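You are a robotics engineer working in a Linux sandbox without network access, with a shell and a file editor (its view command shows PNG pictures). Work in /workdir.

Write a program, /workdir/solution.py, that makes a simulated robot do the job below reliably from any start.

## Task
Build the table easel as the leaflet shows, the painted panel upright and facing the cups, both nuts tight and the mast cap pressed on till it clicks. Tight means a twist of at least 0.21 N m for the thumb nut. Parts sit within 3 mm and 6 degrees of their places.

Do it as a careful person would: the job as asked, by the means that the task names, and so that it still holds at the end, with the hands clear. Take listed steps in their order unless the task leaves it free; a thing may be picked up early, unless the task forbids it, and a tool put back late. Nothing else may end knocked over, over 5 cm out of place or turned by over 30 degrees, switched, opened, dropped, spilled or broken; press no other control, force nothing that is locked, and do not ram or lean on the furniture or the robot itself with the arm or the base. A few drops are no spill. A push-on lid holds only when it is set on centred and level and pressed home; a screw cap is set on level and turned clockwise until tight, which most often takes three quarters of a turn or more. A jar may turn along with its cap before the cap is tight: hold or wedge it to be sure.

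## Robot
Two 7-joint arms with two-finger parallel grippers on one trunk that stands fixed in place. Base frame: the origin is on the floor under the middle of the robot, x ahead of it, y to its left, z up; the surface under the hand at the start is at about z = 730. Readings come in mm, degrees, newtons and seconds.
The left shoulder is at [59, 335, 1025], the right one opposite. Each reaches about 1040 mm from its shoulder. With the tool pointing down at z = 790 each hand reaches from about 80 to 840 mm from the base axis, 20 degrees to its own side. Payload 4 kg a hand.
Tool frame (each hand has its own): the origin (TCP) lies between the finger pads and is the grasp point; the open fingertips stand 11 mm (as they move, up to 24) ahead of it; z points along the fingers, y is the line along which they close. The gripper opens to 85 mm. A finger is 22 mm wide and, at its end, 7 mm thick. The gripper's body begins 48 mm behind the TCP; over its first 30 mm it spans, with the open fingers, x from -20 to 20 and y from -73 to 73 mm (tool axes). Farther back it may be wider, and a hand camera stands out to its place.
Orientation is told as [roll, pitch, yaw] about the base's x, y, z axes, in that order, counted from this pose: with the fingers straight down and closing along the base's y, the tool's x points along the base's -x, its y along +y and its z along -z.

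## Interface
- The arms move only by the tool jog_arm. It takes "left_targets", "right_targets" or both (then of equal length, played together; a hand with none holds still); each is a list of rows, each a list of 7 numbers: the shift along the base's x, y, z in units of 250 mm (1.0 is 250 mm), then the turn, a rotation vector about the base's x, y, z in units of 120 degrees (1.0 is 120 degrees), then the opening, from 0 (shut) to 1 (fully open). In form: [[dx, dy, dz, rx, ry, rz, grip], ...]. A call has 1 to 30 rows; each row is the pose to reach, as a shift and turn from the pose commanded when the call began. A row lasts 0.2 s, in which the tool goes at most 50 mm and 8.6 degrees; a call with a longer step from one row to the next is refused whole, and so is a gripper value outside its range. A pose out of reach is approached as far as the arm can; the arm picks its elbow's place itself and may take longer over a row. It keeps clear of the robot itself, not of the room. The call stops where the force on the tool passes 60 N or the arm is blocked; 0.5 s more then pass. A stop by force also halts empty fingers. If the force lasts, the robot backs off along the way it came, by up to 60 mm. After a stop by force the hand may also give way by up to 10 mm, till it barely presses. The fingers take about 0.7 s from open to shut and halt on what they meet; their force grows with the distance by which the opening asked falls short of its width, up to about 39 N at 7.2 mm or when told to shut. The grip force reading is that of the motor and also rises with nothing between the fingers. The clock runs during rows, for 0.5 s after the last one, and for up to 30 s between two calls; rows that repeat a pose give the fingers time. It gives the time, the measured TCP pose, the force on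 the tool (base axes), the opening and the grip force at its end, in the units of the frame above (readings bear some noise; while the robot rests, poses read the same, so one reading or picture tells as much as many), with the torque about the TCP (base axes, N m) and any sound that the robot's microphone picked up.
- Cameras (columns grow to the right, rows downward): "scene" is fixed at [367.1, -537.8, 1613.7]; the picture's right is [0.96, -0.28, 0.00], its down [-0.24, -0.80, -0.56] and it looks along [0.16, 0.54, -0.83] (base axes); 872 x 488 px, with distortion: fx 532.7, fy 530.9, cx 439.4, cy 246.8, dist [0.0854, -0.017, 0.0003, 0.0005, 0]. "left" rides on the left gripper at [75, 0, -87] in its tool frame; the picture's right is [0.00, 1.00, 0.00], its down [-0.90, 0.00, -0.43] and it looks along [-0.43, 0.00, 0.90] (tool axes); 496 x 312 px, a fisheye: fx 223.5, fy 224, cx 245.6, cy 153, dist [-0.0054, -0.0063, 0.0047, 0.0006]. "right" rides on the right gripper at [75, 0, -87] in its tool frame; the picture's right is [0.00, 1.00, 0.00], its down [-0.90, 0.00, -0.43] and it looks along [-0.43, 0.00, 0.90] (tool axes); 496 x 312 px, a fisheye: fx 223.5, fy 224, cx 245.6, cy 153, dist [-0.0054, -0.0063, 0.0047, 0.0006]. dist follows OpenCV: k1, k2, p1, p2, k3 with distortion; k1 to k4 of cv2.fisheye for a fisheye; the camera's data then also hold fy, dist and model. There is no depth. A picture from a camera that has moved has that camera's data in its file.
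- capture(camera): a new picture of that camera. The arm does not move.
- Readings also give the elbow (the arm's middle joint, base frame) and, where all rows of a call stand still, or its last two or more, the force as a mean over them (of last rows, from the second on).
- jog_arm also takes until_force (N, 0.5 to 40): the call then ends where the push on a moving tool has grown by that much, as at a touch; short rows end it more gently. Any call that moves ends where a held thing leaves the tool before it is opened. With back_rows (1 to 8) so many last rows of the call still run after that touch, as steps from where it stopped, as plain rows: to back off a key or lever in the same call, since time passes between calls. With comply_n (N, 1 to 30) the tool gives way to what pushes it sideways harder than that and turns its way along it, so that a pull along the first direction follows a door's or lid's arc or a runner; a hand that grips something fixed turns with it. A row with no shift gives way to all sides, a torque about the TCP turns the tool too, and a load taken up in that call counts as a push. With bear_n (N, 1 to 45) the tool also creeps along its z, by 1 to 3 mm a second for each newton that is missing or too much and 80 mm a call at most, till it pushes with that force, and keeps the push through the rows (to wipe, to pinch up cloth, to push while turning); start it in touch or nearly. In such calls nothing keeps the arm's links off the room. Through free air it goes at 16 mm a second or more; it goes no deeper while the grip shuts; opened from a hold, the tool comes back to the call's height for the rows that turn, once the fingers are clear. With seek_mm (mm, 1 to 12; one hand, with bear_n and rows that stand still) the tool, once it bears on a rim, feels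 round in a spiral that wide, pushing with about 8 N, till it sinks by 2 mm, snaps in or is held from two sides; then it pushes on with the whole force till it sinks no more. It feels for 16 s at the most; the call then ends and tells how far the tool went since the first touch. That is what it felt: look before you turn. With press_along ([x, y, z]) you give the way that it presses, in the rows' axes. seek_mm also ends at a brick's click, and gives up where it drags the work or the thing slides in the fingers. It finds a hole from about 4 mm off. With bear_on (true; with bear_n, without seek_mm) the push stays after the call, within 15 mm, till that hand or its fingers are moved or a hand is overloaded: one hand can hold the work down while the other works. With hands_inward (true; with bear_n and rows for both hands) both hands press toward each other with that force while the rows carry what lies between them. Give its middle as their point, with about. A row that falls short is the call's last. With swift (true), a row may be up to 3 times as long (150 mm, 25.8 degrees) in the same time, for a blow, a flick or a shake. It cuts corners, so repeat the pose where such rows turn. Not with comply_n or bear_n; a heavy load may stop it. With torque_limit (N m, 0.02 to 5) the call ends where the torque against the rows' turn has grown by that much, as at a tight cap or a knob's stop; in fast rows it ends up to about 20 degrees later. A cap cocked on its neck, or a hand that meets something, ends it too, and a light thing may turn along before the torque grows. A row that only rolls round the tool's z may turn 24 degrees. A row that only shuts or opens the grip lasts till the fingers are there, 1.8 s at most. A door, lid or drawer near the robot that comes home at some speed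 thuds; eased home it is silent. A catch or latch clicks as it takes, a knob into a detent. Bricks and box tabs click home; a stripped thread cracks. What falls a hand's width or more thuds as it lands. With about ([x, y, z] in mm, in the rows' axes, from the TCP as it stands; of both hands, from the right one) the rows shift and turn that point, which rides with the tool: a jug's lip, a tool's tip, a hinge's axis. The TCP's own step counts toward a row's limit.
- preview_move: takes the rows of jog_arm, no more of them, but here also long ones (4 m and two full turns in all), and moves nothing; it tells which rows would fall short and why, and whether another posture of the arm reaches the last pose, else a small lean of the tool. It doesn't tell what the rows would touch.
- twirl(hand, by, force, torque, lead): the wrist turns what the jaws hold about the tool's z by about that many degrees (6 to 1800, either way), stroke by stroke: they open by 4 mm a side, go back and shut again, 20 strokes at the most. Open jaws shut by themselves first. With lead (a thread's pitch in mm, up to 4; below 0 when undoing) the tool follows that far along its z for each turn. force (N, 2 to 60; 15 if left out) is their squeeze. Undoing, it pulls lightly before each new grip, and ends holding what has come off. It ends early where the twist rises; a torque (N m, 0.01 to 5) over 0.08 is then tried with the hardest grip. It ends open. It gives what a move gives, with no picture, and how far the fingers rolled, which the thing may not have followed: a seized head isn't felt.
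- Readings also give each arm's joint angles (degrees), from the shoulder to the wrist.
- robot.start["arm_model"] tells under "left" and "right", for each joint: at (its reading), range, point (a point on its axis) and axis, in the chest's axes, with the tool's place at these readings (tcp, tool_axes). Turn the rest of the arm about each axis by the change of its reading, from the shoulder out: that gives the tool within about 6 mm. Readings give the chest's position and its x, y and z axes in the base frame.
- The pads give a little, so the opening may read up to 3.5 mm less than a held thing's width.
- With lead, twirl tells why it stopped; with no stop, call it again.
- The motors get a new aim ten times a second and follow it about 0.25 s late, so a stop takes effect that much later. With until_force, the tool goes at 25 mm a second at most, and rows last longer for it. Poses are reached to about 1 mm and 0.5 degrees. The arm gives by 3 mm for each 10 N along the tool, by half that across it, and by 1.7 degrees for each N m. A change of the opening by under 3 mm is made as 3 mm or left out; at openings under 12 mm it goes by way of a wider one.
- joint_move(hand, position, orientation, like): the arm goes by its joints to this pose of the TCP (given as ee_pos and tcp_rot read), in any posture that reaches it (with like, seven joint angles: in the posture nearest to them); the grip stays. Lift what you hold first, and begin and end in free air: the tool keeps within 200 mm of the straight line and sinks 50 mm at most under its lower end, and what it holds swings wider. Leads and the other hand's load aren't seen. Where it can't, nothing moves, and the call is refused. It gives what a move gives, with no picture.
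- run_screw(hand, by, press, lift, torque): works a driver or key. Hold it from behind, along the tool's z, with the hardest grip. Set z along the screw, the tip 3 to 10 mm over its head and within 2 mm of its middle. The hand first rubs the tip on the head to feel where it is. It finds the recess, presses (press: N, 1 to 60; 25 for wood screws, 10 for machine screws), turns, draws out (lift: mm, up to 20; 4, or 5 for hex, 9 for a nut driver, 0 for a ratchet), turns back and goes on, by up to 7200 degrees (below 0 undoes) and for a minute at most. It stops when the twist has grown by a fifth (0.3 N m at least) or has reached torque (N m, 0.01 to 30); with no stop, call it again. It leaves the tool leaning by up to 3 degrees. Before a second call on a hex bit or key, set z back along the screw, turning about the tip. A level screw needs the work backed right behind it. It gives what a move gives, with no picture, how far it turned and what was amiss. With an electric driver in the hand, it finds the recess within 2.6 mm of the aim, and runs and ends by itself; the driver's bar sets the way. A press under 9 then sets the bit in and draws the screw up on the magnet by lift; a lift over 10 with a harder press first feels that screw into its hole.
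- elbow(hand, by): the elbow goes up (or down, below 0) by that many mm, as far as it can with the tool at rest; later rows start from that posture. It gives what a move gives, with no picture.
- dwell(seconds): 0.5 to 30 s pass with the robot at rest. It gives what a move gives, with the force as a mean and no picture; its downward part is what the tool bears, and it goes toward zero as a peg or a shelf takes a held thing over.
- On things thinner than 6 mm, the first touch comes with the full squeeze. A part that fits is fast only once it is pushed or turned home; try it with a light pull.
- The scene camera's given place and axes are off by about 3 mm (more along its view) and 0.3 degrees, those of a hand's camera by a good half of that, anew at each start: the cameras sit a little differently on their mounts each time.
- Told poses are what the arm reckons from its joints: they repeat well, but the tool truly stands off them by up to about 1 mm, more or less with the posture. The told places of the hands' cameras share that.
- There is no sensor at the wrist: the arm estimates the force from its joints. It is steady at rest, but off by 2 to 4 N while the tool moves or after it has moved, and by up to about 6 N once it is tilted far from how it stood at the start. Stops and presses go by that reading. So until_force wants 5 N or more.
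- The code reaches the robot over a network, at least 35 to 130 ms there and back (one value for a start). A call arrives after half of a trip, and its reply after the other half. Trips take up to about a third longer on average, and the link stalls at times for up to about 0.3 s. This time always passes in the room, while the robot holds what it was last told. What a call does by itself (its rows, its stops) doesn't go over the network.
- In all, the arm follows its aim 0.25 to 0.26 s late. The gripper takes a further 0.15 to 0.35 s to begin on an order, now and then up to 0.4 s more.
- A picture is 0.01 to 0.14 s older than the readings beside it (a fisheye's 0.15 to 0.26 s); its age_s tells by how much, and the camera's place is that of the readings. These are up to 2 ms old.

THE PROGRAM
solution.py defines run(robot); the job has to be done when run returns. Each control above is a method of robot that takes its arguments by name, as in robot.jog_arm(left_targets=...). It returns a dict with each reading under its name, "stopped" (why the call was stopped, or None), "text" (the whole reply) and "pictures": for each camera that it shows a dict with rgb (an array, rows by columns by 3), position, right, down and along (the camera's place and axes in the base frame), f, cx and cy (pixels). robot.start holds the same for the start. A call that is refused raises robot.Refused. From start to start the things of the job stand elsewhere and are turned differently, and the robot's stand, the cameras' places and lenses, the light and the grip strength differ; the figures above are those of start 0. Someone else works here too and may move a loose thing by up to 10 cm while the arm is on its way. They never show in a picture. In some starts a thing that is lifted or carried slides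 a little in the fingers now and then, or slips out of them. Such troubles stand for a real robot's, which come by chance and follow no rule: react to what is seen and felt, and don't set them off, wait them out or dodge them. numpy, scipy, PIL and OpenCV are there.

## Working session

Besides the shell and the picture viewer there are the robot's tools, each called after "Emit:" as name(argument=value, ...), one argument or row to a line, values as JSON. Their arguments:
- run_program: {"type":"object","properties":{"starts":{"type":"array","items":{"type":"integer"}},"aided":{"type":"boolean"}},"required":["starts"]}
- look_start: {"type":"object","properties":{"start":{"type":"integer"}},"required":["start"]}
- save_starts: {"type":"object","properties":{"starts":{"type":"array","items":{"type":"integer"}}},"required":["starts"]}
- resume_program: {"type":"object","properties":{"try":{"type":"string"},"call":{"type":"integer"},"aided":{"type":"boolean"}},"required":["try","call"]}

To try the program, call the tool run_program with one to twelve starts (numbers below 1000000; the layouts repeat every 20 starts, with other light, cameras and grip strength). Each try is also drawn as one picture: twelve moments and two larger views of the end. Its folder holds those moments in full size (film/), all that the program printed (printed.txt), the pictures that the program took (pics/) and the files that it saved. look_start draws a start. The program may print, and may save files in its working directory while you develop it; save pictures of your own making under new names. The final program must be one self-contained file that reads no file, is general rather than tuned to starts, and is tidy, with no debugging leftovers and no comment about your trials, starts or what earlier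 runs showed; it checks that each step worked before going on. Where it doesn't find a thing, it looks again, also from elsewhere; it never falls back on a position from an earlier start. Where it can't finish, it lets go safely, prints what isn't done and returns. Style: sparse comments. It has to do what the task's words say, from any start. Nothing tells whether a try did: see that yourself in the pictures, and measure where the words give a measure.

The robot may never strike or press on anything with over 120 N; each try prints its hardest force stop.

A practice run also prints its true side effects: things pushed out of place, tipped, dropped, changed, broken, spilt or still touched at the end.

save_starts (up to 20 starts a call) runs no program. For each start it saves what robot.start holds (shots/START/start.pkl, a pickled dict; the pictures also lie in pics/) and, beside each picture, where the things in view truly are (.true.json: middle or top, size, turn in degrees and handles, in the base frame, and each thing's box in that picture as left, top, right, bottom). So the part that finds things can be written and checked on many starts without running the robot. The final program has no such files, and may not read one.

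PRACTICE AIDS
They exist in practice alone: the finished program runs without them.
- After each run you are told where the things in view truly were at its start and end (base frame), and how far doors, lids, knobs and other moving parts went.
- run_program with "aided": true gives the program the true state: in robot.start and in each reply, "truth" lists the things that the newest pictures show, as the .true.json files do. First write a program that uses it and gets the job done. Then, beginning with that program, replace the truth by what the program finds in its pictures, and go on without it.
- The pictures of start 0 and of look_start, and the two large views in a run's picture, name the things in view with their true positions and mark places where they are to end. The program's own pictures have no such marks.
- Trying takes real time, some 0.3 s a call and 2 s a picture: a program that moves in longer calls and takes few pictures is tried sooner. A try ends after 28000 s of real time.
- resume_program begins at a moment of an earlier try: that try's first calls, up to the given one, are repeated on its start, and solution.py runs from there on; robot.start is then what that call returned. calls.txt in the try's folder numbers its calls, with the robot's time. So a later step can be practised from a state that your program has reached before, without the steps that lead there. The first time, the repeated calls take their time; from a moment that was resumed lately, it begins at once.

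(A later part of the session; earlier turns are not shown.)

```bash
cd /workdir && cat src/a_geom.py src/b_shape.py src/c_parts.py
```

```text
"""Builds the table easel with two arms and their hand cameras. Units: mm, degrees, newtons."""
import functools
import itertools

import cv2
import numpy as np
from scipy.spatial.transform import Rotation

cv2.setNumThreads(1)

X, Y, Z = np.eye(3)
DOWN = np.diag([-1., 1., -1.])
TABLE, MAT = 730., 742.


LOG = open('log.txt', 'w', buffering=1)  # dev
def log(*a): print(*a, file=LOG)  # dev
np.set_printoptions(precision=2, suppress=True, linewidth=250, legacy='1.25')  # dev
class Failed(Exception):
    pass


# ---------------------------------------------------------------- rigid motions

def norm(v):
    return np.sqrt(np.sum(np.square(v), axis=-1))


def unit(v):
    v = np.asarray(v, float)
    return v / (norm(v)[..., None] + 1e-12)


def cross(a, b):
    return a[..., [1, 2, 0]] * b[..., [2, 0, 1]] - a[..., [2, 0, 1]] * b[..., [1, 2, 0]]


def rot(vector):
    return cv2.Rodrigues(np.radians(np.asarray(vector, float)))[0]


def rotvec(R):
    return Rotation.from_matrix(R).as_rotvec(degrees=True)


def angle(a, b):
    return np.degrees(np.arccos(np.clip(unit(a) @ unit(b), -1, 1)))


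def swing(a, b):
    """The shortest turn that takes direction a to direction b."""
    axis = cross(unit(a), unit(b))
    if norm(axis) < 1e-6:
        axis = cross(unit(a), X if abs(unit(a)[0]) < .9 else Y)
    return rot(unit(axis) * angle(a, b))


def pose(p=(0, 0, 0), R=np.eye(3)):
    T = np.eye(4)
    T[:3, :3], T[:3, 3] = R, p
    return T


def inv(T):
    return pose(-T[:3, :3].T @ T[:3, 3], T[:3, :3].T)


def place(T, points):
    return np.asarray(points, float) @ T[:3, :3].T + T[:3, 3]


def shifted(T, d):
    return pose(T[:3, 3] + d, T[:3, :3])


def turned(T, vector, about=None):
    R = rot(vector)
    about = T[:3, 3] if about is None else about
    return pose(about + R @ (T[:3, 3] - about), R @ T[:3, :3])


def gap(A, B):
    """Distance and angle between two poses."""
    cosine = (np.sum(A[:3, :3] * B[:3, :3]) - 1) / 2
    return norm(A[:3, 3] - B[:3, 3]), np.degrees(np.arccos(np.clip(cosine, -1, 1)))


def grid(xs, ys, step, z):
    x, y = np.meshgrid(np.arange(*xs, step), np.arange(*ys, step), indexing='ij')
    return np.stack([x, y, np.full(x.shape, z)], -1)


def between(A, B, mm=48., degrees=8.2):
    """Evenly spaced poses after A up to B."""
    d, r = B[:3, 3] - A[:3, 3], rotvec(B[:3, :3] @ A[:3, :3].T)
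    n = int(max(1, np.ceil(norm(d) / mm), np.ceil(norm(r) / degrees)))
    return [pose(A[:3, 3] + d * i / n, rot(r * i / n) @ A[:3, :3]) for i in range(1, n + 1)]


# ---------------------------------------------------------------- solids and shapes

def box(x, y, z, T=np.eye(4)):
    """A block from three ranges; a single number stands for plus and minus it."""
    lo, hi = np.array([(-a, a) if np.isscalar(a) else a for a in (x, y, z)], float).T
    return T @ pose((lo + hi) / 2), (hi - lo) / 2, False


def rod(radius, start, end, at=(0, 0, 0), axis=Z):
    middle = np.array(at, float) + axis * (start + end) / 2
    return pose(middle, swing(Z, axis)), np.array([radius, radius, (end - start) / 2]), True


class Solids:
    """Blocks and rods, for distances and lines of sight."""

    def __init__(self, T, half, is_round):
        self.T = np.reshape(T, (-1, 4, 4))
        self.half = np.reshape(half, (-1, 3))
        self.round = np.array(is_round, bool)

    @staticmethod
    def of(items):
        return Solids(*[[item[k] for item in items] for k in range(3)])

    @staticmethod
    def join(groups):
        groups = [Solids.of([])] + list(groups)
        return Solids(*[np.concatenate([getattr(g, k) for g in groups]) for k in ('T', 'half', 'round')])

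    def __len__(self):
        return len(self.round)

    def __getitem__(self, chosen):
        return Solids(self.T[chosen], self.half[chosen], self.round[chosen])

    def moved(self, T):
        return Solids(T @ self.T, self.half, self.round)

    def local(self, points):
        R, t = self.T[:, :3, :3], self.T[:, :3, 3]
        flat = points @ R.transpose(1, 2, 0).reshape(3, -1) - np.einsum('mi,mij->jm', t, R).ravel()
        return flat.reshape(len(points), 3, len(self)).transpose(1, 0, 2)

    def distance(self, points):
        """Signed distance of each point (rows) from each solid (columns)."""
        x, y, z = np.abs(self.local(points))
        a = np.where(self.round, np.sqrt(x * x + y * y), x) - self.half[:, 0]
        b = np.where(self.round, -1e3, y - self.half[:, 1])
        c = z - self.half[:, 2]
        outside = np.sqrt(np.maximum(a, 0) ** 2 + np.maximum(b, 0) ** 2 + np.maximum(c, 0) ** 2)
        return outside + np.minimum(np.maximum(np.maximum(a, b), c), 0)

    def spans(self, eye, points):
        """Where the lines from the eye (0) to the points (1) enter and leave each solid."""
        o = self.local(eye[None])
        d = self.local(points) - o + 1e-9
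        h = self.half.T[:, None]
        a, b = (-h - o) / d, (h - o) / d
        enter, leave = np.minimum(a, b).max(0), np.maximum(a, b).min(0)
        k = self.round
        if k.any():
            (ox, oy), (dx, dy) = o[:2, :, k], d[:2, :, k]
            square = dx * dx + dy * dy
            middle = -(ox * dx + oy * dy) / square
            width = np.sqrt(np.maximum(middle ** 2 - (ox * ox + oy * oy - self.half[k, 0] ** 2) / square, 0))
            enter[:, k], leave[:, k] = np.maximum(enter[:, k], middle - width), np.minimum(leave[:, k], middle + width)
        return np.maximum(enter, 0), np.minimum(leave, 1)


def ticks(half, step):
    n = max(1, int(round(2 * half / step)))
    return ((np.arange(n) + .5) / n * 2 - 1) * half


def circle(n):
    a = (np.arange(n) + .5) * 2 * np.pi / n
    return np.stack([np.cos(a), np.sin(a), 0 * a], 1)


def edges_of(item, step):
    """Rows of a point and the normals of the two faces that meet there."""
    T, h, is_round = item
    rows = []
    if is_round:
        for side, r in itertools.product((-1, 1), circle(max(10, int(6.3 * h[0] / step)))):
            rows.append((r * h[0] + Z * side * h[2], r, Z * side))
    else:
        for (a, b, c), i, j in itertools.product(((X, Y, Z), (Y, Z, X), (Z, X, Y)), (-1, 1), (-1, 1)):
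            along = ticks(h @ c, min(step * max(1, h @ c / 50), h @ c * .7))
            rows += [((a * i + b * j) * h + c * t, a * i, b * j) for t in along]
    rows = np.array(rows) @ T[:3, :3].T
    rows[:, 0] += T[:3, 3]
    return rows


def faces_of(item, step):
    """Rows of a point on the surface and its normal."""
    T, h, is_round = item
    rows = []
    if is_round:
        rows += [(r * h[0] + Z * t, r) for r in circle(max(6, int(6.3 * h[0] / step))) for t in ticks(h[2], step)]
        for radius in ticks(h[0] / 2, step * .7) + h[0] / 2:
            rows += [(r * radius + Z * h[2] * s, Z * s) for r in circle(max(3, int(6.3 * radius / step))) for s in (-1, 1)]
    else:
        for (a, b, c), s in itertools.product(((X, Y, Z), (Y, Z, X), (Z, X, Y)), (-1, 1)):
            rows += [(a * u + b * v + c * h * s, c * s) for u in ticks(h @ a, step) for v in ticks(h @ b, step)]
    rows = np.array(rows) @ T[:3, :3].T
    rows[:, 0] += T[:3, 3]
    return rows


class Shape:
    """A rigid part: solids less cuts, perhaps with a dome (height of its centre, radius) or printed edges."""

    def __init__(self, colour, solids, cuts=(), dome=None, prints=(), step=3.):
        self.colour, self.dome, self.step = colour, dome, step
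        self.solids, self.cuts = Solids.of(solids), Solids.of(cuts)
        edges = np.concatenate([edges_of(item, step) for item in [*solids, *cuts]])
        p, a, b = edges.transpose(1, 0, 2)
        signs = np.array([(-1, -1), (-1, 1), (1, -1), (1, 1)])
        filled = np.stack([self.holds(p + .1 * (i * a + j * b)) for i, j in signs], 1)
        corner = signs[filled.argmax(1)]
        edges[:, 1:] *= -corner[..., None]
        keep = filled.sum(1) == 1
        if dome:
            keep &= p[:, 2] < dome[0] / 2
        self.edges, self.prints = edges[keep], np.reshape(prints, (-1, 3, 3))
        area = np.sum(self.solids.half * np.roll(self.solids.half, 1, 1)) * 8
        faces = np.concatenate([faces_of(item, max(3., np.sqrt(area / 250))) for item in solids])
        self.faces = faces[self.holds(faces[:, 0] - .1 * faces[:, 1]) & ~self.holds(faces[:, 0] + .1 * faces[:, 1])]
        self.hull = np.concatenate([edges_of(item, 3.)[:, 0] for item in solids])
        if dome:
            n = unit(np.vstack([circle(12) + Z * k for k in (0, .6, 2)]))
            self.faces = np.concatenate([self.faces, np.stack([n * dome[1] + Z * dome[0], n], 1)])
            self.hull = np.vstack([self.hull, n * dome[1] + Z * dome[0], Z * sum(dome)])
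        self.bulk = Solids.of([rod(dome[1], 0, sum(dome) - 1)]) if dome else self.solids
        self.middle = (self.hull.min(0) + self.hull.max(0)) / 2
        self.radius = norm(self.hull - self.middle).max()

    def holds(self, points):
        return (self.solids.distance(points) < 0).any(1) & ~(self.cuts.distance(points) < 0).any(1)

    def hides(self, eye, points):
        enter, leave = self.solids.spans(eye, points)
        length = np.maximum(leave - enter, 0)
        if len(self.cuts):
            a, b = self.cuts.spans(eye, points)
            length -= np.maximum(np.minimum(leave[..., None], b[:, None]) - np.maximum(enter[..., None], a[:, None]), 0).sum(2)
        hidden = length.max(1) * norm(points - eye) > .6
        if self.dome:
            to, sight = Z * self.dome[0] - eye, unit(points - eye)
            hidden |= (norm(cross(sight, to)) < self.dome[1] - .5) & (norm(points - eye) > sight @ to)
        return hidden

    def outline(self, eye):
        """Visible edge points, with the unit vectors across the edges as the eye sees them."""
        p, a, b = self.edges.transpose(1, 0, 2)
        sight = unit(eye - p)
        fa, fb = np.sum(a * sight, 1), np.sum(b * sight, 1)
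        keep = (np.maximum(fa, fb) > .15) & (fa * fa + fb * fb > .1)
        points, across = [p[keep]], [unit(a * fb[:, None] - b * fa[:, None])[keep] * np.sign(fb - fa)[keep, None]]
        rims = [np.minimum(fa, fb)[keep] < 0]
        p, a, b = self.prints.transpose(1, 0, 2)
        sight = unit(eye - p)
        keep = np.sum(a * sight, 1) > .15
        points.append(p[keep])
        across.append(unit(cross(sight, cross(a, b)))[keep])
        rods = self.solids[self.solids.round]
        for T, h in zip(rods.T, rods.half):
            e = place(inv(T), eye)
            if np.hypot(*e[:2]) > max(1.5 * h[0], .3 * abs(e[2])):
                for s in (-1, 1):
                    phi = np.arctan2(e[1], e[0]) + s * np.arccos(h[0] / np.hypot(*e[:2]))
                    n, t = np.array([np.cos(phi), np.sin(phi), 0]), ticks(h[2], self.step)
                    points.append(place(T, n * h[0] + np.outer(t, Z)))
                    across.append(np.tile(T[:3, :3] @ n, (len(t), 1)))
        if self.dome:
            n = circle(24) @ swing(Z, eye - Z * self.dome[0]).T
            n = n[n[:, 2] > -.35]
            points.append(n * self.dome[1] + Z * self.dome[0])
            across.append(n)
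        points, across = np.concatenate(points), np.concatenate(across)
        rims = np.r_[rims[0], np.ones(len(points) - len(rims[0]), bool)]
        seen = ~self.hides(eye, points + across * .3 * rims[:, None])
        return points[seen], across[seen], rims[seen]


# ---------------------------------------------------------------- the kit

POST = 90.
SIDES = (-1, 1)

WHEEL = circle(48)[:, [2, 0, 1]]

SHAPES = {
    'base': Shape('wood', [box((-110, 40), 120, (-26, 0))],
                  [box(7.3, (s * POST - 7.3, s * POST + 7.3), (-21, 0)) for s in SIDES]
                  + [rod(20, -5, 0, (-80, s * 36, 0)) for s in SIDES]),
    'upright': Shape('wood', [box(7, 7, (-20, 0)), box(10, 10, (0, 146)), rod(3.5, 146, 184)],
                     [rod(4.3, -10, 10, (0, 0, 32), X)]),
    'peg': Shape('brown', [rod(7.8, -14, 0), rod(4, 0, 29.3)], step=2.),
    'ledge': Shape('wood', [box((-32, 18), 114, (0, 20)), box((-32, -24), 64, (20, 30))],
                   [box((-24, -19), 64, (10, 20))]
                   + [box(10.5, (s * POST - 10.5, s * POST + 10.5), (0, 20)) for s in SIDES]
                   + [box((-32, -10.5), (s * POST - 10.5, s * POST + 10.5), (0, 5)) for s in SIDES]),
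    'rail': Shape('wood', [box(13, 110, (0, 22))],
                  [box(4.5, 8, (0, 22)), rod(4.3, -13, -4.5, (0, 0, 11), X), rod(4.3, 4.5, 13, (0, 0, 11), X)]
                  + [rod(4.5, 0, 22, (0, s * POST, 0)) for s in SIDES]),
    'washer': Shape('slate', [rod(11, 0, 4)], [rod(4.5, 0, 4)], step=2.),
    'nut': Shape('brass', [rod(7, 0, 3), rod(13.6, 3, 14)], [rod(3.9, 0, 14)], step=2.),
    'mast': Shape('wood', [box(4.2, 7.7, (-21, 0)), box(7, 11, (0, 56)), rod(4, 56, 65)],
                  [rod(4.3, -4.2, 4.2, (0, 0, -11), X)], step=2.),
    'panel': Shape('white', [box(2, 60, (0, 150))], prints=[(n * r + [-2, 0, 75], -X, n) for r in (32, 50) for n in WHEEL]),
    'clamp': Shape('wood', [box((-38, 14), 20, (0, 12)), box((-38, -30), 20, (-11, 0))], [box(7.5, 11.5, (0, 12))], step=2.),
    'cap': Shape('brown', [rod(10.4, 0, 11.3)], [rod(4.2, 0, 8)], dome=(11.3, 10.6), step=2.),
    'cup': Shape('white', [rod(19, 0, 34)], [rod(16, 3, 34)]),
    'block': Shape('wood', [box(15, 13, (0, 10.5))], step=2.),
    'mat': Shape('grey', [box(165, 430, (-12, 0))], step=2.),
    'leaflet': Shape('white', [box(1, 222, (0, 295))]),
    'bar': Shape('wood', [box(18, 4, (0, 8))]),
    'cradle': Shape('wood', [box(4, 7.5, (0, 11))]),
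    'feet': Shape('wood', [box((x - 4, x + 4), (y - 6, y + 6), (0, 24)) for x in (-7, 7) for y in (-50, 50)]),
}


def rolled(first, axis, angles):
    return [rot(axis * a) @ first for a in angles]


LEVEL, LYING = np.eye(3), rot(Y * 90)
# How each kind may lie (apart from its heading): as a rule, and after a fall. Then the headings that look alike.
RESTS = {
    'mat': ([LEVEL], [], 180),
    'base': ([LEVEL], [], 360),
    'leaflet': ([rot(Y * 30)], [], 360),
    'panel': ([rot(Y * -3)], [LYING], 360),
    'upright': ([LYING], [rot(X * 90) @ LYING], 360),
    'mast': ([LYING], [rot(X * 90) @ LYING], 360),
    'peg': ([LYING], [LEVEL], 360),
    'ledge': (rolled(LEVEL, Y, (0, 15, -15)), rolled(LEVEL, Y, (90, 180, 270)), 360),
    'rail': (rolled(LEVEL, Y, (0, 35, 90, -35)), [], 180),
    'clamp': (rolled(LEVEL, Y, (0, 15)), rolled(LEVEL, X, (90, 180, 270)) + rolled(LEVEL, Y, (90, 270)), 360),
    'block': ([LEVEL], [], 180),
    'washer': ([LEVEL], [], 360),
    'nut': (rolled(LEVEL, Y, (0, 45, 90)), rolled(LEVEL, Y, (160, 180)), 360),
    'cap': (rolled(LEVEL, Y, (0, 35, 100)), rolled(LEVEL, Y, (180,)), 360),
    'cup': (rolled(LEVEL, Y, (0, 25, 80)), rolled(LEVEL, Y, (180,)), 360),
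}
ROUND = ('peg', 'washer', 'nut', 'cap', 'cup')
KIT = {'panel': 1, 'ledge': 1, 'upright': 2, 'rail': 1, 'mast': 1, 'clamp': 1, 'peg': 3, 'cap': 1, 'nut': 2, 'washer': 2, 'cup': 2}
```

```bash
cd /workdir && cat src/d_view.py src/e_find.py
```

```text
# ---------------------------------------------------------------- the gripper

EYE = np.array([75., 0, -87])


def tip(width):
    """How far the fingertips stand ahead of the tool's origin."""
    return 24.5 - 57 * (1 - np.sqrt(1 - ((width / 2 - 5) / 57) ** 2))


def fingers(width):
    w, t = width / 2, tip(width)
    items = [box(20, 42, (-100, -48))]
    for s in SIDES:
        mirror = pose(R=rot(Z * (90 - 90 * s)))
        items += [box(11, (w, w + 7), (t - 37.5, t), mirror), box(7, (w + 7, w + 13), (t - 45, t - 7), mirror),
                  box(14, (w + 5, w + 31), (t - 62, t - 38), mirror), box(20, (10, w + 12), (-80, t - 42), mirror),
                  box(14, (w + 10, max(66, w + 33)), (-90, t - 50), mirror)]
    return Solids.of(items)


def finger_marks(width):
    """Points on the open fingertips' outlines, and the directions across them."""
    y, t, rows = width / 2 - .5, tip(width) - 1.25, []
    for s in SIDES:
        rows += [((9.6, s * (y + u), t), Y) for u in (2, 4, 6)]
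        rows += [((u, s * y, t), X) for u in np.linspace(-7.7, 7.7, 6)]
        rows += [((-9.6, s * y, t - u), Z) for u in np.linspace(3, 28, 6)]
        rows += [((9.6, s * (y + 8.05), t - u), Z) for u in (1.5, 3.75, 6)]
    points, along = np.array(rows).transpose(1, 0, 2)
    return points, unit(cross(points - EYE, along))


# ---------------------------------------------------------------- pictures

def ramp(value, low, high):
    return np.clip((value - low) / (high - low), 0, 1)


# Likeness from brightness, warmth and redness, all measured against the mat's grey.
COLOURS = {
    'grey': lambda light, warm, red: ramp(np.abs(warm), .25, .12) * ramp(np.abs(light + .1), .7, .45),
    'slate': lambda light, warm, red: ramp(np.abs(warm), .3, .15) * ramp(light, .1, -.2) * ramp(light, -1.5, -1.1),
    'white': lambda light, warm, red: ramp(np.abs(warm), .38, .22) * (.6 * ramp(light, -1.2, -.8) + .4 * ramp(light, .05, .3)),
    'wood': lambda light, warm, red: ramp(warm, .15, .3) * (.5 + .5 * ramp(red, .28, .36)) * ramp(red, .6, .5) * ramp(red, .08, .16),
    'brown': lambda light, warm, red: ramp(warm, .12, .28) * ramp(red, .4, .5) * ramp(light, .1, -.15),
    'brass': lambda light, warm, red: ramp(warm, .5, .75) * ramp(red, .38, .3),
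    'paint': lambda light, warm, red: np.maximum(ramp(warm, -.2, -.5), ramp(red, -.8, -2.)),
}


class View:
    """A hand camera's picture. The mount is its correction, which all its pictures share."""

    def __init__(self, picture, tool, width, mount):
        self.rgb = np.ascontiguousarray(picture['rgb'])
        self.focal = np.array([picture['f'], picture['fy']])
        self.centre = np.array([picture['cx'], picture['cy']])
        self.bend = picture['dist']
        u, _, vt = np.linalg.svd(np.array([picture[k] for k in ('right', 'down', 'along')], float).T)
        self.told = pose(picture['position'], u @ vt)
        self.tool, self.width, self.mount = tool, width, mount
        self.fingers = fingers(width).moved(tool)
        mix = np.array([[.33, .8, .6], [.33, 0, -1.2], [.33, -.8, .6]], np.float32)
        self.image = self.rgb.astype(np.float32) @ mix
        self.grey = self.mat_colour()

    @property
    def T(self):
        return self.told @ self.mount.error

    def project(self, points):
        T = self.T
        p = (points - T[:3, 3]) @ T[:3, :3]
        r = np.sqrt(p[..., 0] ** 2 + p[..., 1] ** 2) + 1e-9
        t = np.arctan2(r, p[..., 2])
        s, k = np.minimum(t * t, 2.), self.bend
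        scale = t * (1 + s * (k[0] + s * (k[1] + s * (k[2] + s * k[3])))) / r
        return p[..., :2] * scale[..., None] * self.focal + self.centre

    def shows(self, uv, margin=4):
        h, w = self.rgb.shape[:2]
        return ((norm(uv - self.centre) < w / 2 - 14 - margin) & (uv[..., 1] > margin) & (uv[..., 1] < h - 1 - margin))

    def sample(self, image, uv):
        uv = uv.astype(np.float32)
        return cv2.remap(image, uv if uv.ndim == 3 else uv[None], None, cv2.INTER_LINEAR, borderMode=cv2.BORDER_REPLICATE)

    def mat_colour(self):
        points = self.mount.patch
        uv = self.project(points)
        uv = uv[self.shows(uv) & self.clear(points, ())]
        if len(uv) > 30:
            colours = np.log(self.sample(self.rgb, uv)[0] + 8.)
            colours = colours[colours[:, 1] > np.log(50)]
            warmth = colours[:, 0] - colours[:, 2]
            usual = np.quantile(warmth, .2) if self.mount.grey is None else self.mount.grey[0] - self.mount.grey[2]
            colours = colours[np.abs(warmth - usual) < .1]
            if len(colours) > 30:
                self.mount.grey = np.median(colours, 0)
        return self.mount.grey

    def likeness(self, colours, uv):
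        rgb = self.sample(self.rgb, uv).reshape(*uv.shape[:-1], 3)
        r, g, b = np.moveaxis(np.log(rgb + np.float32(8)) - self.grey.astype(np.float32), -1, 0)
        warm, red = r - b, (r - g) / np.maximum(r - b, .1)
        glare = {'wood': ((rgb[..., 0] > 243) & (warm > .08)) * np.float32(.8),
                 'brass': (rgb[..., 1] > 235) * (.3 + .7 * ramp(warm, .3, .6))}
        return [np.maximum(COLOURS[k](g, warm, red), glare.get(k, 0)) for k in colours]

    def clear(self, points, others):
        """Which points neither the fingers nor other things hide."""
        eye = self.T[:3, 3]
        enter, leave = self.fingers.spans(eye, points)
        free = (leave - enter).max(1, initial=0) < .004
        if len(points):
            sight = unit(points - eye)
            for thing in others:
                to = thing.middle - eye
                near = (norm(cross(sight, to)) < thing.shape.radius) & free
                if near.any():
                    back = inv(thing.T)
                    free[near] = ~thing.shape.hides(place(back, eye), place(back, points[near] - sight[near] * 1.5))
        return free

    def edges(self, points, across, reach):
        """Offsets (px) along `across` to the nearest strong edges, their strengths, and px per mm."""
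        uv = self.project(points)
        step = (self.project(points + across * .25) - uv) * 4
        scale = norm(step)
        n = step / (scale[:, None] + 1e-9)
        offsets = np.arange(-reach - 1.5, reach + 1.6, .5)
        line = uv[:, None] + n[:, None] * offsets[:, None]
        beside = (n[:, ::-1] * [1, -1])[:, None]
        profile = sum(self.sample(self.image, line + beside * k) for k in (-1, 0, 1)) / 3
        slope = norm(profile[:, 4:] - profile[:, :-4]) / 2
        a, b, c = slope[:, :-2], slope[:, 1:-1], slope[:, 2:]
        at = offsets[3:-3]
        worth = np.where((b >= a) & (b > c), np.minimum(b, 10 + b * .3) * np.exp(-.7 * (at / reach) ** 2), 0)
        k, rows = worth.argmax(1), np.arange(len(uv))
        a, b, c = a[rows, k], b[rows, k], c[rows, k]
        found = at[k] + np.clip(.25 * (a - c) / np.minimum(a - 2 * b + c, -1e-6), -.25, .25)
        return found, np.where(worth[rows, k] > 0, b, 0), scale


class Mount:
    """What is known of one camera: how it sits, where it can expect the mat and how that looks to it."""

    def __init__(self):
        self.error, self.grey = np.eye(4), None
        self.patch = grid((380, 700), (-380, 420), 16, MAT).reshape(-1, 3)


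class Thing:
    def __init__(self, kind, T):
        self.kind, self.shape, self.T = kind, SHAPES[kind], T
        self.views, self.checked, self.fallen = [], False, False

    @property
    def middle(self):
        return place(self.T, self.shape.middle)

    def outline(self, view, others=()):
        """Edge points that the view should show, and the directions across them, in the thing's axes."""
        points, across, rims = self.shape.outline(place(inv(self.T), view.T[:3, 3]))
        world = place(self.T, points)
        keep = view.shows(view.project(world))
        keep[keep] = view.clear(world[keep], [t for t in others if t is not self])
        return points[keep], across[keep], rims[keep]


def nudged(T, delta, about):
    return shifted(turned(T, delta[3:], about), delta[:3])


def offset(T, prior, about):
    """The shift of a point (in the thing's axes) and the turn that lead from the prior to T."""
    return np.r_[place(T, about) - place(prior, about), rotvec(T[:3, :3] @ prior[:3, :3].T)]


def doubt(shift, turn, R=np.eye(3), pivot=np.zeros(3)):
    """Information matrix from standard deviations along and about the axes R, at a pivot beside a thing's middle."""
    out = np.zeros((6, 6))
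    out[:3, :3] = R @ np.diag(np.broadcast_to(shift, 3) ** -2.) @ R.T
    out[3:, 3:] = R @ np.diag(np.broadcast_to(turn, 3) ** -2.) @ R.T
    lever = np.eye(6)
    lever[:3, 3:] = np.radians(cross(np.eye(3), pivot)).T
    return lever.T @ out @ lever


def weighted(view, points, across, about, reach, step):
    """Rows (shift, turn, miss) of the least-squares problem that moves points onto the picture's edges."""
    found, strength, scale = view.edges(points, across, reach)
    weight = ramp(strength, 2.5, 10.5) / (1 + (found / (.3 * reach)) ** 2)
    weight = np.sqrt(weight * np.minimum(1, scale * step / 4)) / .5
    rows = np.hstack([across, np.radians(cross(points - about, across))]) * scale[:, None]
    return np.column_stack([rows, found]) * weight[:, None]


def measure(thing, view, outline, reach, about):
    rows = weighted(view, place(thing.T, outline[0]), outline[1] @ thing.T[:3, :3].T, about, reach, thing.shape.step)
    return rows[:, :6], rows[:, 6]


def refine(thing, views, others=(), reaches=(6, 4, 3, 2, 1.5), trust=None, prior=None, riders=()):
    """Fits a thing's pose to the pictures. Its riders move with it and count as a part of it."""
    trust = doubt(10., 15.) if trust is None else trust
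    prior = thing.T if prior is None else prior
    drawn = None
    for reach in reaches:
        if drawn is None or np.hypot(*gap(drawn, thing.T)) > 4:
            drawn, outlines = thing.T, [(t, v, t.outline(v, others)) for t in (thing, *riders) for v in views]
        H, g = trust.copy(), -trust @ offset(thing.T, prior, thing.shape.middle)
        for part, view, outline in outlines:
            if len(outline[0]):
                rows, misses = measure(part, view, outline, reach, thing.middle)
                H += rows.T @ rows
                g += rows.T @ misses
        delta, about = np.linalg.solve(H, g), thing.middle
        for part in (thing, *riders):
            part.T = nudged(part.T, delta, about)


def calibrate(things, views, trusts, reaches=(4, 3, 2, 1.5)):
    """Fits the things' poses and the cameras' mounts together."""
    mounts = list({id(v.mount): v.mount for v in views}.values())
    priors = [t.T for t in things]
    outlines = [(i, v, t.outline(v, things)) for i, t in enumerate(things) for v in views]
    n = 6 * (len(things) + len(mounts))
    for reach in reaches:
        H, g = np.zeros((n, n)), np.zeros(n)
        known = [(t.T, p, t.shape.middle, k) for t, p, k in zip(things, priors, trusts)]
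        known += [(m.error, np.eye(4), np.zeros(3), doubt(1.5, .2)) for m in mounts]
        for i, (T, prior, about, trust) in enumerate(known):
            H[6 * i:6 * i + 6, 6 * i:6 * i + 6] = trust
            g[6 * i:6 * i + 6] = -trust @ offset(T, prior, about)
        for i, view, outline in outlines:
            if len(outline[0]):
                rows, misses = measure(things[i], view, outline, reach, things[i].middle)
                R, arm = view.told[:3, :3], things[i].middle - view.T[:3, 3]
                rows = np.hstack([rows, -rows[:, :3] @ R, -(rows[:, 3:] + np.radians(cross(arm, rows[:, :3]))) @ R])
                k = np.r_[6 * i + np.arange(6), 6 * (len(things) + mounts.index(view.mount)) + np.arange(6)]
                H[np.ix_(k, k)] += rows.T @ rows
                g[k] += rows.T @ misses
        for view in views:
            if view.width > 84:
                points, across = finger_marks(view.width)
                points, across = place(view.tool, points), across @ view.tool[:3, :3].T
                rows = -weighted(view, points, across, view.T[:3, 3], reach + 2, 1.)
                rows, misses = np.hstack([rows[:, :3] @ view.told[:3, :3], rows[:, 3:6] @ view.told[:3, :3]]), -rows[:, 6]
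                k = 6 * (len(things) + mounts.index(view.mount)) + np.arange(6)
                H[np.ix_(k, k)] += rows.T @ rows
                g[k] += rows.T @ misses
        delta = np.linalg.solve(H, g).reshape(-1, 6)
        for thing, d in zip(things, delta):
            thing.T = nudged(thing.T, d, thing.middle)
        for mount, d in zip(mounts, delta[len(things):]):
            mount.error = nudged(mount.error, d, mount.error[:3, 3])


# ---------------------------------------------------------------- finding things

LANDMARKS = ('mat', 'base', 'block', 'leaflet')
FLAT = doubt((8., 8., .05), (.02, .02, 8.))


def ground(points, things, ease=10.):
    """Height of the table, mat or easel base under the points."""
    height = np.full(points.shape[:-1], TABLE if things else MAT)
    for thing in things:
        if thing.kind in ('mat', 'base'):
            local = place(inv(thing.T), points)[..., :2] - thing.shape.middle[:2]
            inside = np.min(thing.shape.solids.half[0, :2] - np.abs(local), -1)
            share = ramp(inside, -ease, ease) if thing.kind == 'mat' else ramp(inside, 0, .1)
            height = np.maximum(height, TABLE + (thing.T[2, 3] - TABLE) * share)
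    return height


def spread(rows, n):
    return rows[np.unique(np.linspace(0, len(rows) - 1, n).astype(int))] if len(rows) else rows


class Chart:
    """Pictures laid onto layers at even heights over the ground, as edge directions and colours."""
    LAYER = 8.

    def __init__(self, views, xs, ys, things, cell=3.):
        self.views, self.cell, self.corner = views, cell, np.array([xs[0], ys[0]])
        self.points = grid(xs, ys, cell, 0.)
        self.points[..., 2] = ground(self.points, things)
        self.tall, self.maps = [t for t in things if t.middle[2] > MAT + 50], {}

    def sights(self, layer):
        """For each view: where the layer lies in it, and how much it counts there."""
        points = self.points + Z * layer * self.LAYER
        coarse = cv2.resize(points, None, fx=.25, fy=.25)
        for view in self.views:
            seen = view.shows(view.project(coarse))
            seen[seen] = view.clear(coarse[seen], self.tall)
            weight = cv2.blur(seen.astype(np.float32), (3, 3)) ** 3 / norm(coarse - view.T[:3, 3]) ** 3 * 1e7
            yield view, view.project(points), cv2.resize(weight.astype(np.float32), points.shape[1::-1])

    def layer(self, layer, colour):
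        if layer not in self.maps:
            total, sums = .03, dict.fromkeys([*COLOURS, 'cos', 'sin'], 0)
            for view, uv, weight in self.sights(layer):
                image = view.sample(view.image, uv)
                gx, gy = (cv2.Sobel(image, -1, *order, scale=.125) for order in ((0, 1), (1, 0)))
                xx, yy, xy = (np.einsum('ijk,ijk->ij', *pair) for pair in ((gx, gx), (gy, gy), (gx, gy)))
                share = weight / (xx + yy + 50)
                sums['cos'] += (xx - yy) * share
                sums['sin'] += 2 * xy * share
                for name, likeness in zip(COLOURS, view.likeness(COLOURS, uv)):
                    sums[name] += likeness * weight
                total += weight
            self.maps[layer] = {k: cv2.GaussianBlur(v / total, None, .8).astype(np.float16) for k, v in sums.items()}
        return self.maps[layer][colour].astype(np.float32)

    def match(self, terms, layers):
        """The weighted sum of the maps, each taken at its offset from every cell."""
        h, w = self.points.shape[:2]
        out = np.zeros((h, w), np.float32)
        for (x, y, z), colour, weight in terms:
            key = int(round(z / self.LAYER)), colour
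            if key not in layers:
                layers[key] = self.layer(*key)
            i, j = int(round(x / self.cell)), int(round(y / self.cell))
            if abs(i) < h and abs(j) < w:
                source = layers[key][max(i, 0):h + min(i, 0), max(j, 0):w + min(j, 0)]
                out[max(-i, 0):h - max(i, 0), max(-j, 0):w - max(j, 0)] += source * np.float32(weight)
        return out

    def guesses(self, kind, rest, free, count, headings=None):
        """The best places and headings for a kind that rests in the given way."""
        shape = SHAPES[kind]
        T = pose(-rest @ shape.middle * [1, 1, 0] - Z * (shape.hull @ rest[2]).min(), rest)
        if kind == 'mat':
            T = np.eye(4)
        if kind == 'washer':
            T = shifted(T, Z * 4)
        eye = place(inv(T), [-1500, 0, 2000] if kind in ('panel', 'leaflet') else Z * 3000)
        points, across, rims = shape.outline(eye)
        edges = np.stack([place(T, points), unit(across @ rest.T * [1, 1, 0])], 1)
        faces = shape.faces[(np.sum(shape.faces[:, 1] * unit(eye - shape.faces[:, 0]), 1) > .3), 0]
        inside, colour = place(T, faces[~shape.hides(eye, faces)]), shape.colour
        outside = edges[rims, 0] + edges[rims, 1] * 5
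        outside = outside[~shape.hides(eye, place(inv(T), outside * [1, 1, 0]))]
        if kind == 'panel':
            inside, colour = place(T, WHEEL[WHEEL[:, 1] > WHEEL[:, 2] - .5] * 41 + [-2, 0, 75]), 'paint'
        edges, inside, outside = (spread(a[a.reshape(len(a), -1)[:, 2] < 85], n) for a, n in ((edges, 44), (inside, 20), (outside, 20)))
        if headings is None:
            alike = 1 if kind in ROUND and abs(rest[2, 2]) > .99 else RESTS[kind][2]
            headings = np.arange(0, alike, np.clip(np.degrees(2.5 * self.cell / shape.radius), 2, 30))
        best, heading, layers = np.full(free.shape, -9.), np.zeros(free.shape), {}
        for a in headings:
            R = rot(Z * a)
            terms = [(p, colour, .5 / len(inside)) for p in inside @ R.T]
            terms += [(p, colour, -.3 / len(outside)) for p in outside @ R.T]
            for p, (x, y, _) in edges @ R.T:
                terms += [(p, 'cos', (x * x - y * y) / len(edges)), (p, 'sin', 2 * x * y / len(edges))]
            worth = self.match(terms, layers)
            heading[worth > best] = a
            best = np.maximum(best, worth)
        best[~free] = -9
        found = []
        for _ in range(count):
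            at = np.unravel_index(best.argmax(), best.shape)
            if best[at] < .12 or found and best[at] < .5 * found[0][0]:
                break
            found.append((best[at], Thing(kind, pose(self.points[at], rot(Z * heading[at])) @ T)))
            best[norm(self.points - self.points[at]) < max(12, .15 * shape.radius)] = -9
        return found


def best_views(thing, views, others, count):
    def worth(view):
        points = place(thing.T, spread(thing.shape.hull, 24))
        seen = view.shows(view.project(points))
        seen[seen] = view.clear(points[seen], [t for t in others if t is not thing])
        return np.sum(seen / norm(points - view.T[:3, 3]))
    return [v for v in sorted(views, key=worth, reverse=True)[:count] if worth(v) > 0]


def support(thing, views, others):
    """The length of a thing's edges that the pictures bear out, and the length that they should show."""
    sums = np.zeros(2)
    for view in views:
        points, across, rims = thing.outline(view, others)
        if len(points):
            found, strength, scale = view.edges(place(thing.T, points), across @ thing.T[:3, :3].T, 2.5)
            weight = np.minimum(scale * thing.shape.step, 4) * np.where(rims, 1, .6)
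            sums += [weight @ (ramp(strength, 2, 7) * np.exp(-(found / (.7 + .25 * scale)) ** 2)), weight.sum()]
    return sums


def tint(thing, views, others):
    """The share of a thing's visible surface that has its colour."""
    shape, sums = thing.shape, np.array([0, .5])
    for view in views:
        eye = place(inv(thing.T), view.T[:3, 3])
        faces = shape.faces[np.sum(shape.faces[:, 1] * unit(eye - shape.faces[:, 0]), 1) > .3, 0]
        faces = place(thing.T, faces[~shape.hides(eye, faces)])
        faces = faces[view.shows(view.project(faces)) & view.clear(faces, [t for t in others if t is not thing])]
        if len(faces):
            weight = (300 / norm(thing.middle - view.T[:3, 3])) ** 2
            sums += [view.likeness([shape.colour], view.project(faces))[0].sum() * weight, len(faces) * weight]
    return sums[0] / sums[1]


def merit(thing, views, others):
    """Near 0.8 for a thing that is plainly there, under 0.4 for one that is not."""
    shown, due = support(thing, views, others)
    return shown / (due + 20) * ramp(tint(thing, views, others), .05, .35)


def overlap(thing, others):
    """The share of a thing that lies inside others or under the table."""
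    points = place(thing.T, thing.shape.faces[:, 0] - thing.shape.faces[:, 1] * 1.5)
    inside = points[:, 2] < TABLE - 1
    for other in others:
        if other is not thing and norm(other.middle - thing.middle) < other.shape.radius + thing.shape.radius:
            inside |= other.shape.holds(place(inv(other.T), points))
    return inside.mean()


def variants(thing, fallen):
    """Poses that a first fit may have been taken for."""
    x, y, z = thing.T[:3, :3].T
    turns = {'ledge': [y * 15, y * -15, Z * 180], 'rail': [y * 20, y * -20, y * 90],
             'clamp': [x * 20, x * -20, y * 15, y * -15, Z * 180]}.get(thing.kind, [])
    if thing.kind in ('upright', 'mast', 'peg'):
        turns = [Z * 180]
    if thing.kind in ('nut', 'cap', 'cup'):
        axes = [Z, -Z, -z] + [n * np.sin(a) + Z * np.cos(a) for a, k in ((.5, 6), (1, 9), (1.57, 12), (2.2, 6)) for n in circle(k)]
        turns = [rotvec(swing(z, axis)) for axis in axes if fallen or axis[2] > -.3]
    return [Thing(thing.kind, turned(thing.T, turn, thing.middle)) for turn in turns]


def trust_in(thing):
    if thing.kind == 'washer':
        return doubt(5., 2.)
    return FLAT if thing.kind in LANDMARKS else doubt(5., 15.)


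def levelled(thing, things):
    """The thing lying flat on the ground, if it all but does."""
    R, hull = thing.T[:3, :3], place(thing.T, thing.shape.hull)
    floor = ground(hull, [t for t in things if t is not thing], .1)
    k = np.abs(R[2]).argmax()
    up = R[:, k] * np.sign(R[2, k])
    if thing.kind in ROUND and k != 2:
        up = unit(Z - R[:, 2] * R[2, 2])
    if angle(up, Z) > 18 or thing.kind == 'panel' or np.ptp(floor) > 1 and thing.kind != 'ledge':
        return None
    flat = Thing(thing.kind, turned(thing.T, rotvec(swing(up, Z)), thing.middle))
    sunk = floor.max() - place(flat.T, thing.shape.hull)[:, 2].min()
    flat.T = shifted(flat.T, Z * (sunk + 8 * (thing.kind == 'washer' and sunk < -4)))
    return flat if abs(flat.middle[2] - thing.middle[2]) < 3 else None


def polish(thing, views, things, fallen=False):
    """Tries other ways in which a thing may lie, and keeps the one that explains the most."""
    others = [t for t in things if t is not thing]
    views = best_views(thing, views, others, 5)

    def worth(fit):
        shown, due = support(fit, views, others)
        return (shown - .4 * due) * (1 - 3 * overlap(fit, others))

    fits = variants(thing, fallen)
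    for fit in fits:
        refine(fit, views, others, (4, 3, 2), doubt(3., 12.))
    fits = [Thing(thing.kind, thing.T)] + sorted(fits, key=worth)[-4:]
    for fit in fits:
        refine(fit, views, others, (3, 2.5, 2, 1.5, 1.5), trust_in(fit))
    best = max(fits, key=worth)
    flat = levelled(best, others)
    if flat:
        refine(flat, views, others, (3, 2, 1.5), FLAT)
    thing.T = flat.T if flat and worth(flat) > .8 * worth(best) else best.T


def landmark(chart, kind, things, headings=None):
    """The mat, the easel's base or the leaflet, or None."""
    free = chart.points[..., 2] < TABLE + 6 if kind == 'leaflet' else chart.points[..., 2] > 0
    for likely, thing in chart.guesses(kind, RESTS[kind][0][0], free, 1, headings):
        log(kind, round(likely, 2), thing.middle)  # dev
        if likely > (.45 if kind == 'leaflet' else .58):
            refine(thing, best_views(thing, chart.views, things, 6), things, (7, 6, 5, 4, 3, 2, 1.5), FLAT)
            return thing


def search(chart, kind, count, things, fallen=False):
    """Up to `count` more things of a kind that the chart's pictures show."""
    free = np.ones(chart.points.shape[:2], bool)
    standing = Solids.join(t.shape.solids.moved(t.T) for t in things if t.kind not in ('mat', 'base'))
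    for i in range(len(standing)):
        free &= standing[i:i + 1].distance(chart.points.reshape(-1, 3) + Z * 7).reshape(free.shape) > 2
    usual, odd, _ = RESTS[kind]
    guesses = [g for rest in usual + odd * fallen for g in chart.guesses(kind, rest, free, count + 3)]
    guesses = sorted(guesses, key=lambda g: -g[0])[:count * len(usual + odd * fallen) + 3]
    fits = []
    for likely, thing in guesses:
        views = best_views(thing, chart.views, things, 5)
        refine(thing, views, things, (6, 5, 4, 3, 2, 1.5), trust_in(thing))
        fits.append((likely + merit(thing, views, things) - overlap(thing, things), likely, thing))
    tried = []
    for rank, likely, thing in sorted(fits, key=lambda f: -f[0]):
        if rank < .65 or len(tried) > count + 1 or sum(worth > .65 for worth, _, _ in tried) >= count:
            break
        if all(norm(thing.middle - t.middle) > 6 or worth < .5 for worth, _, t in tried):
            polish(thing, chart.views, things, fallen)
            tried.append((merit(thing, best_views(thing, chart.views, things, 5), things) - overlap(thing, things), likely, thing))
    found = []
    for worth, likely, thing in sorted(tried, key=lambda f: -f[0] - .5 * f[1]):
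        if worth > .4 and worth + likely > 1 and len(found) < count and overlap(thing, found) < .05:
            found.append(thing)
    log(kind, *[(round(w, 2), round(k, 2), *t.middle.astype(int).tolist(), int(angle(t.T[:3, 2], Z)), t in found) for w, k, t in tried])  # dev
    return found
```

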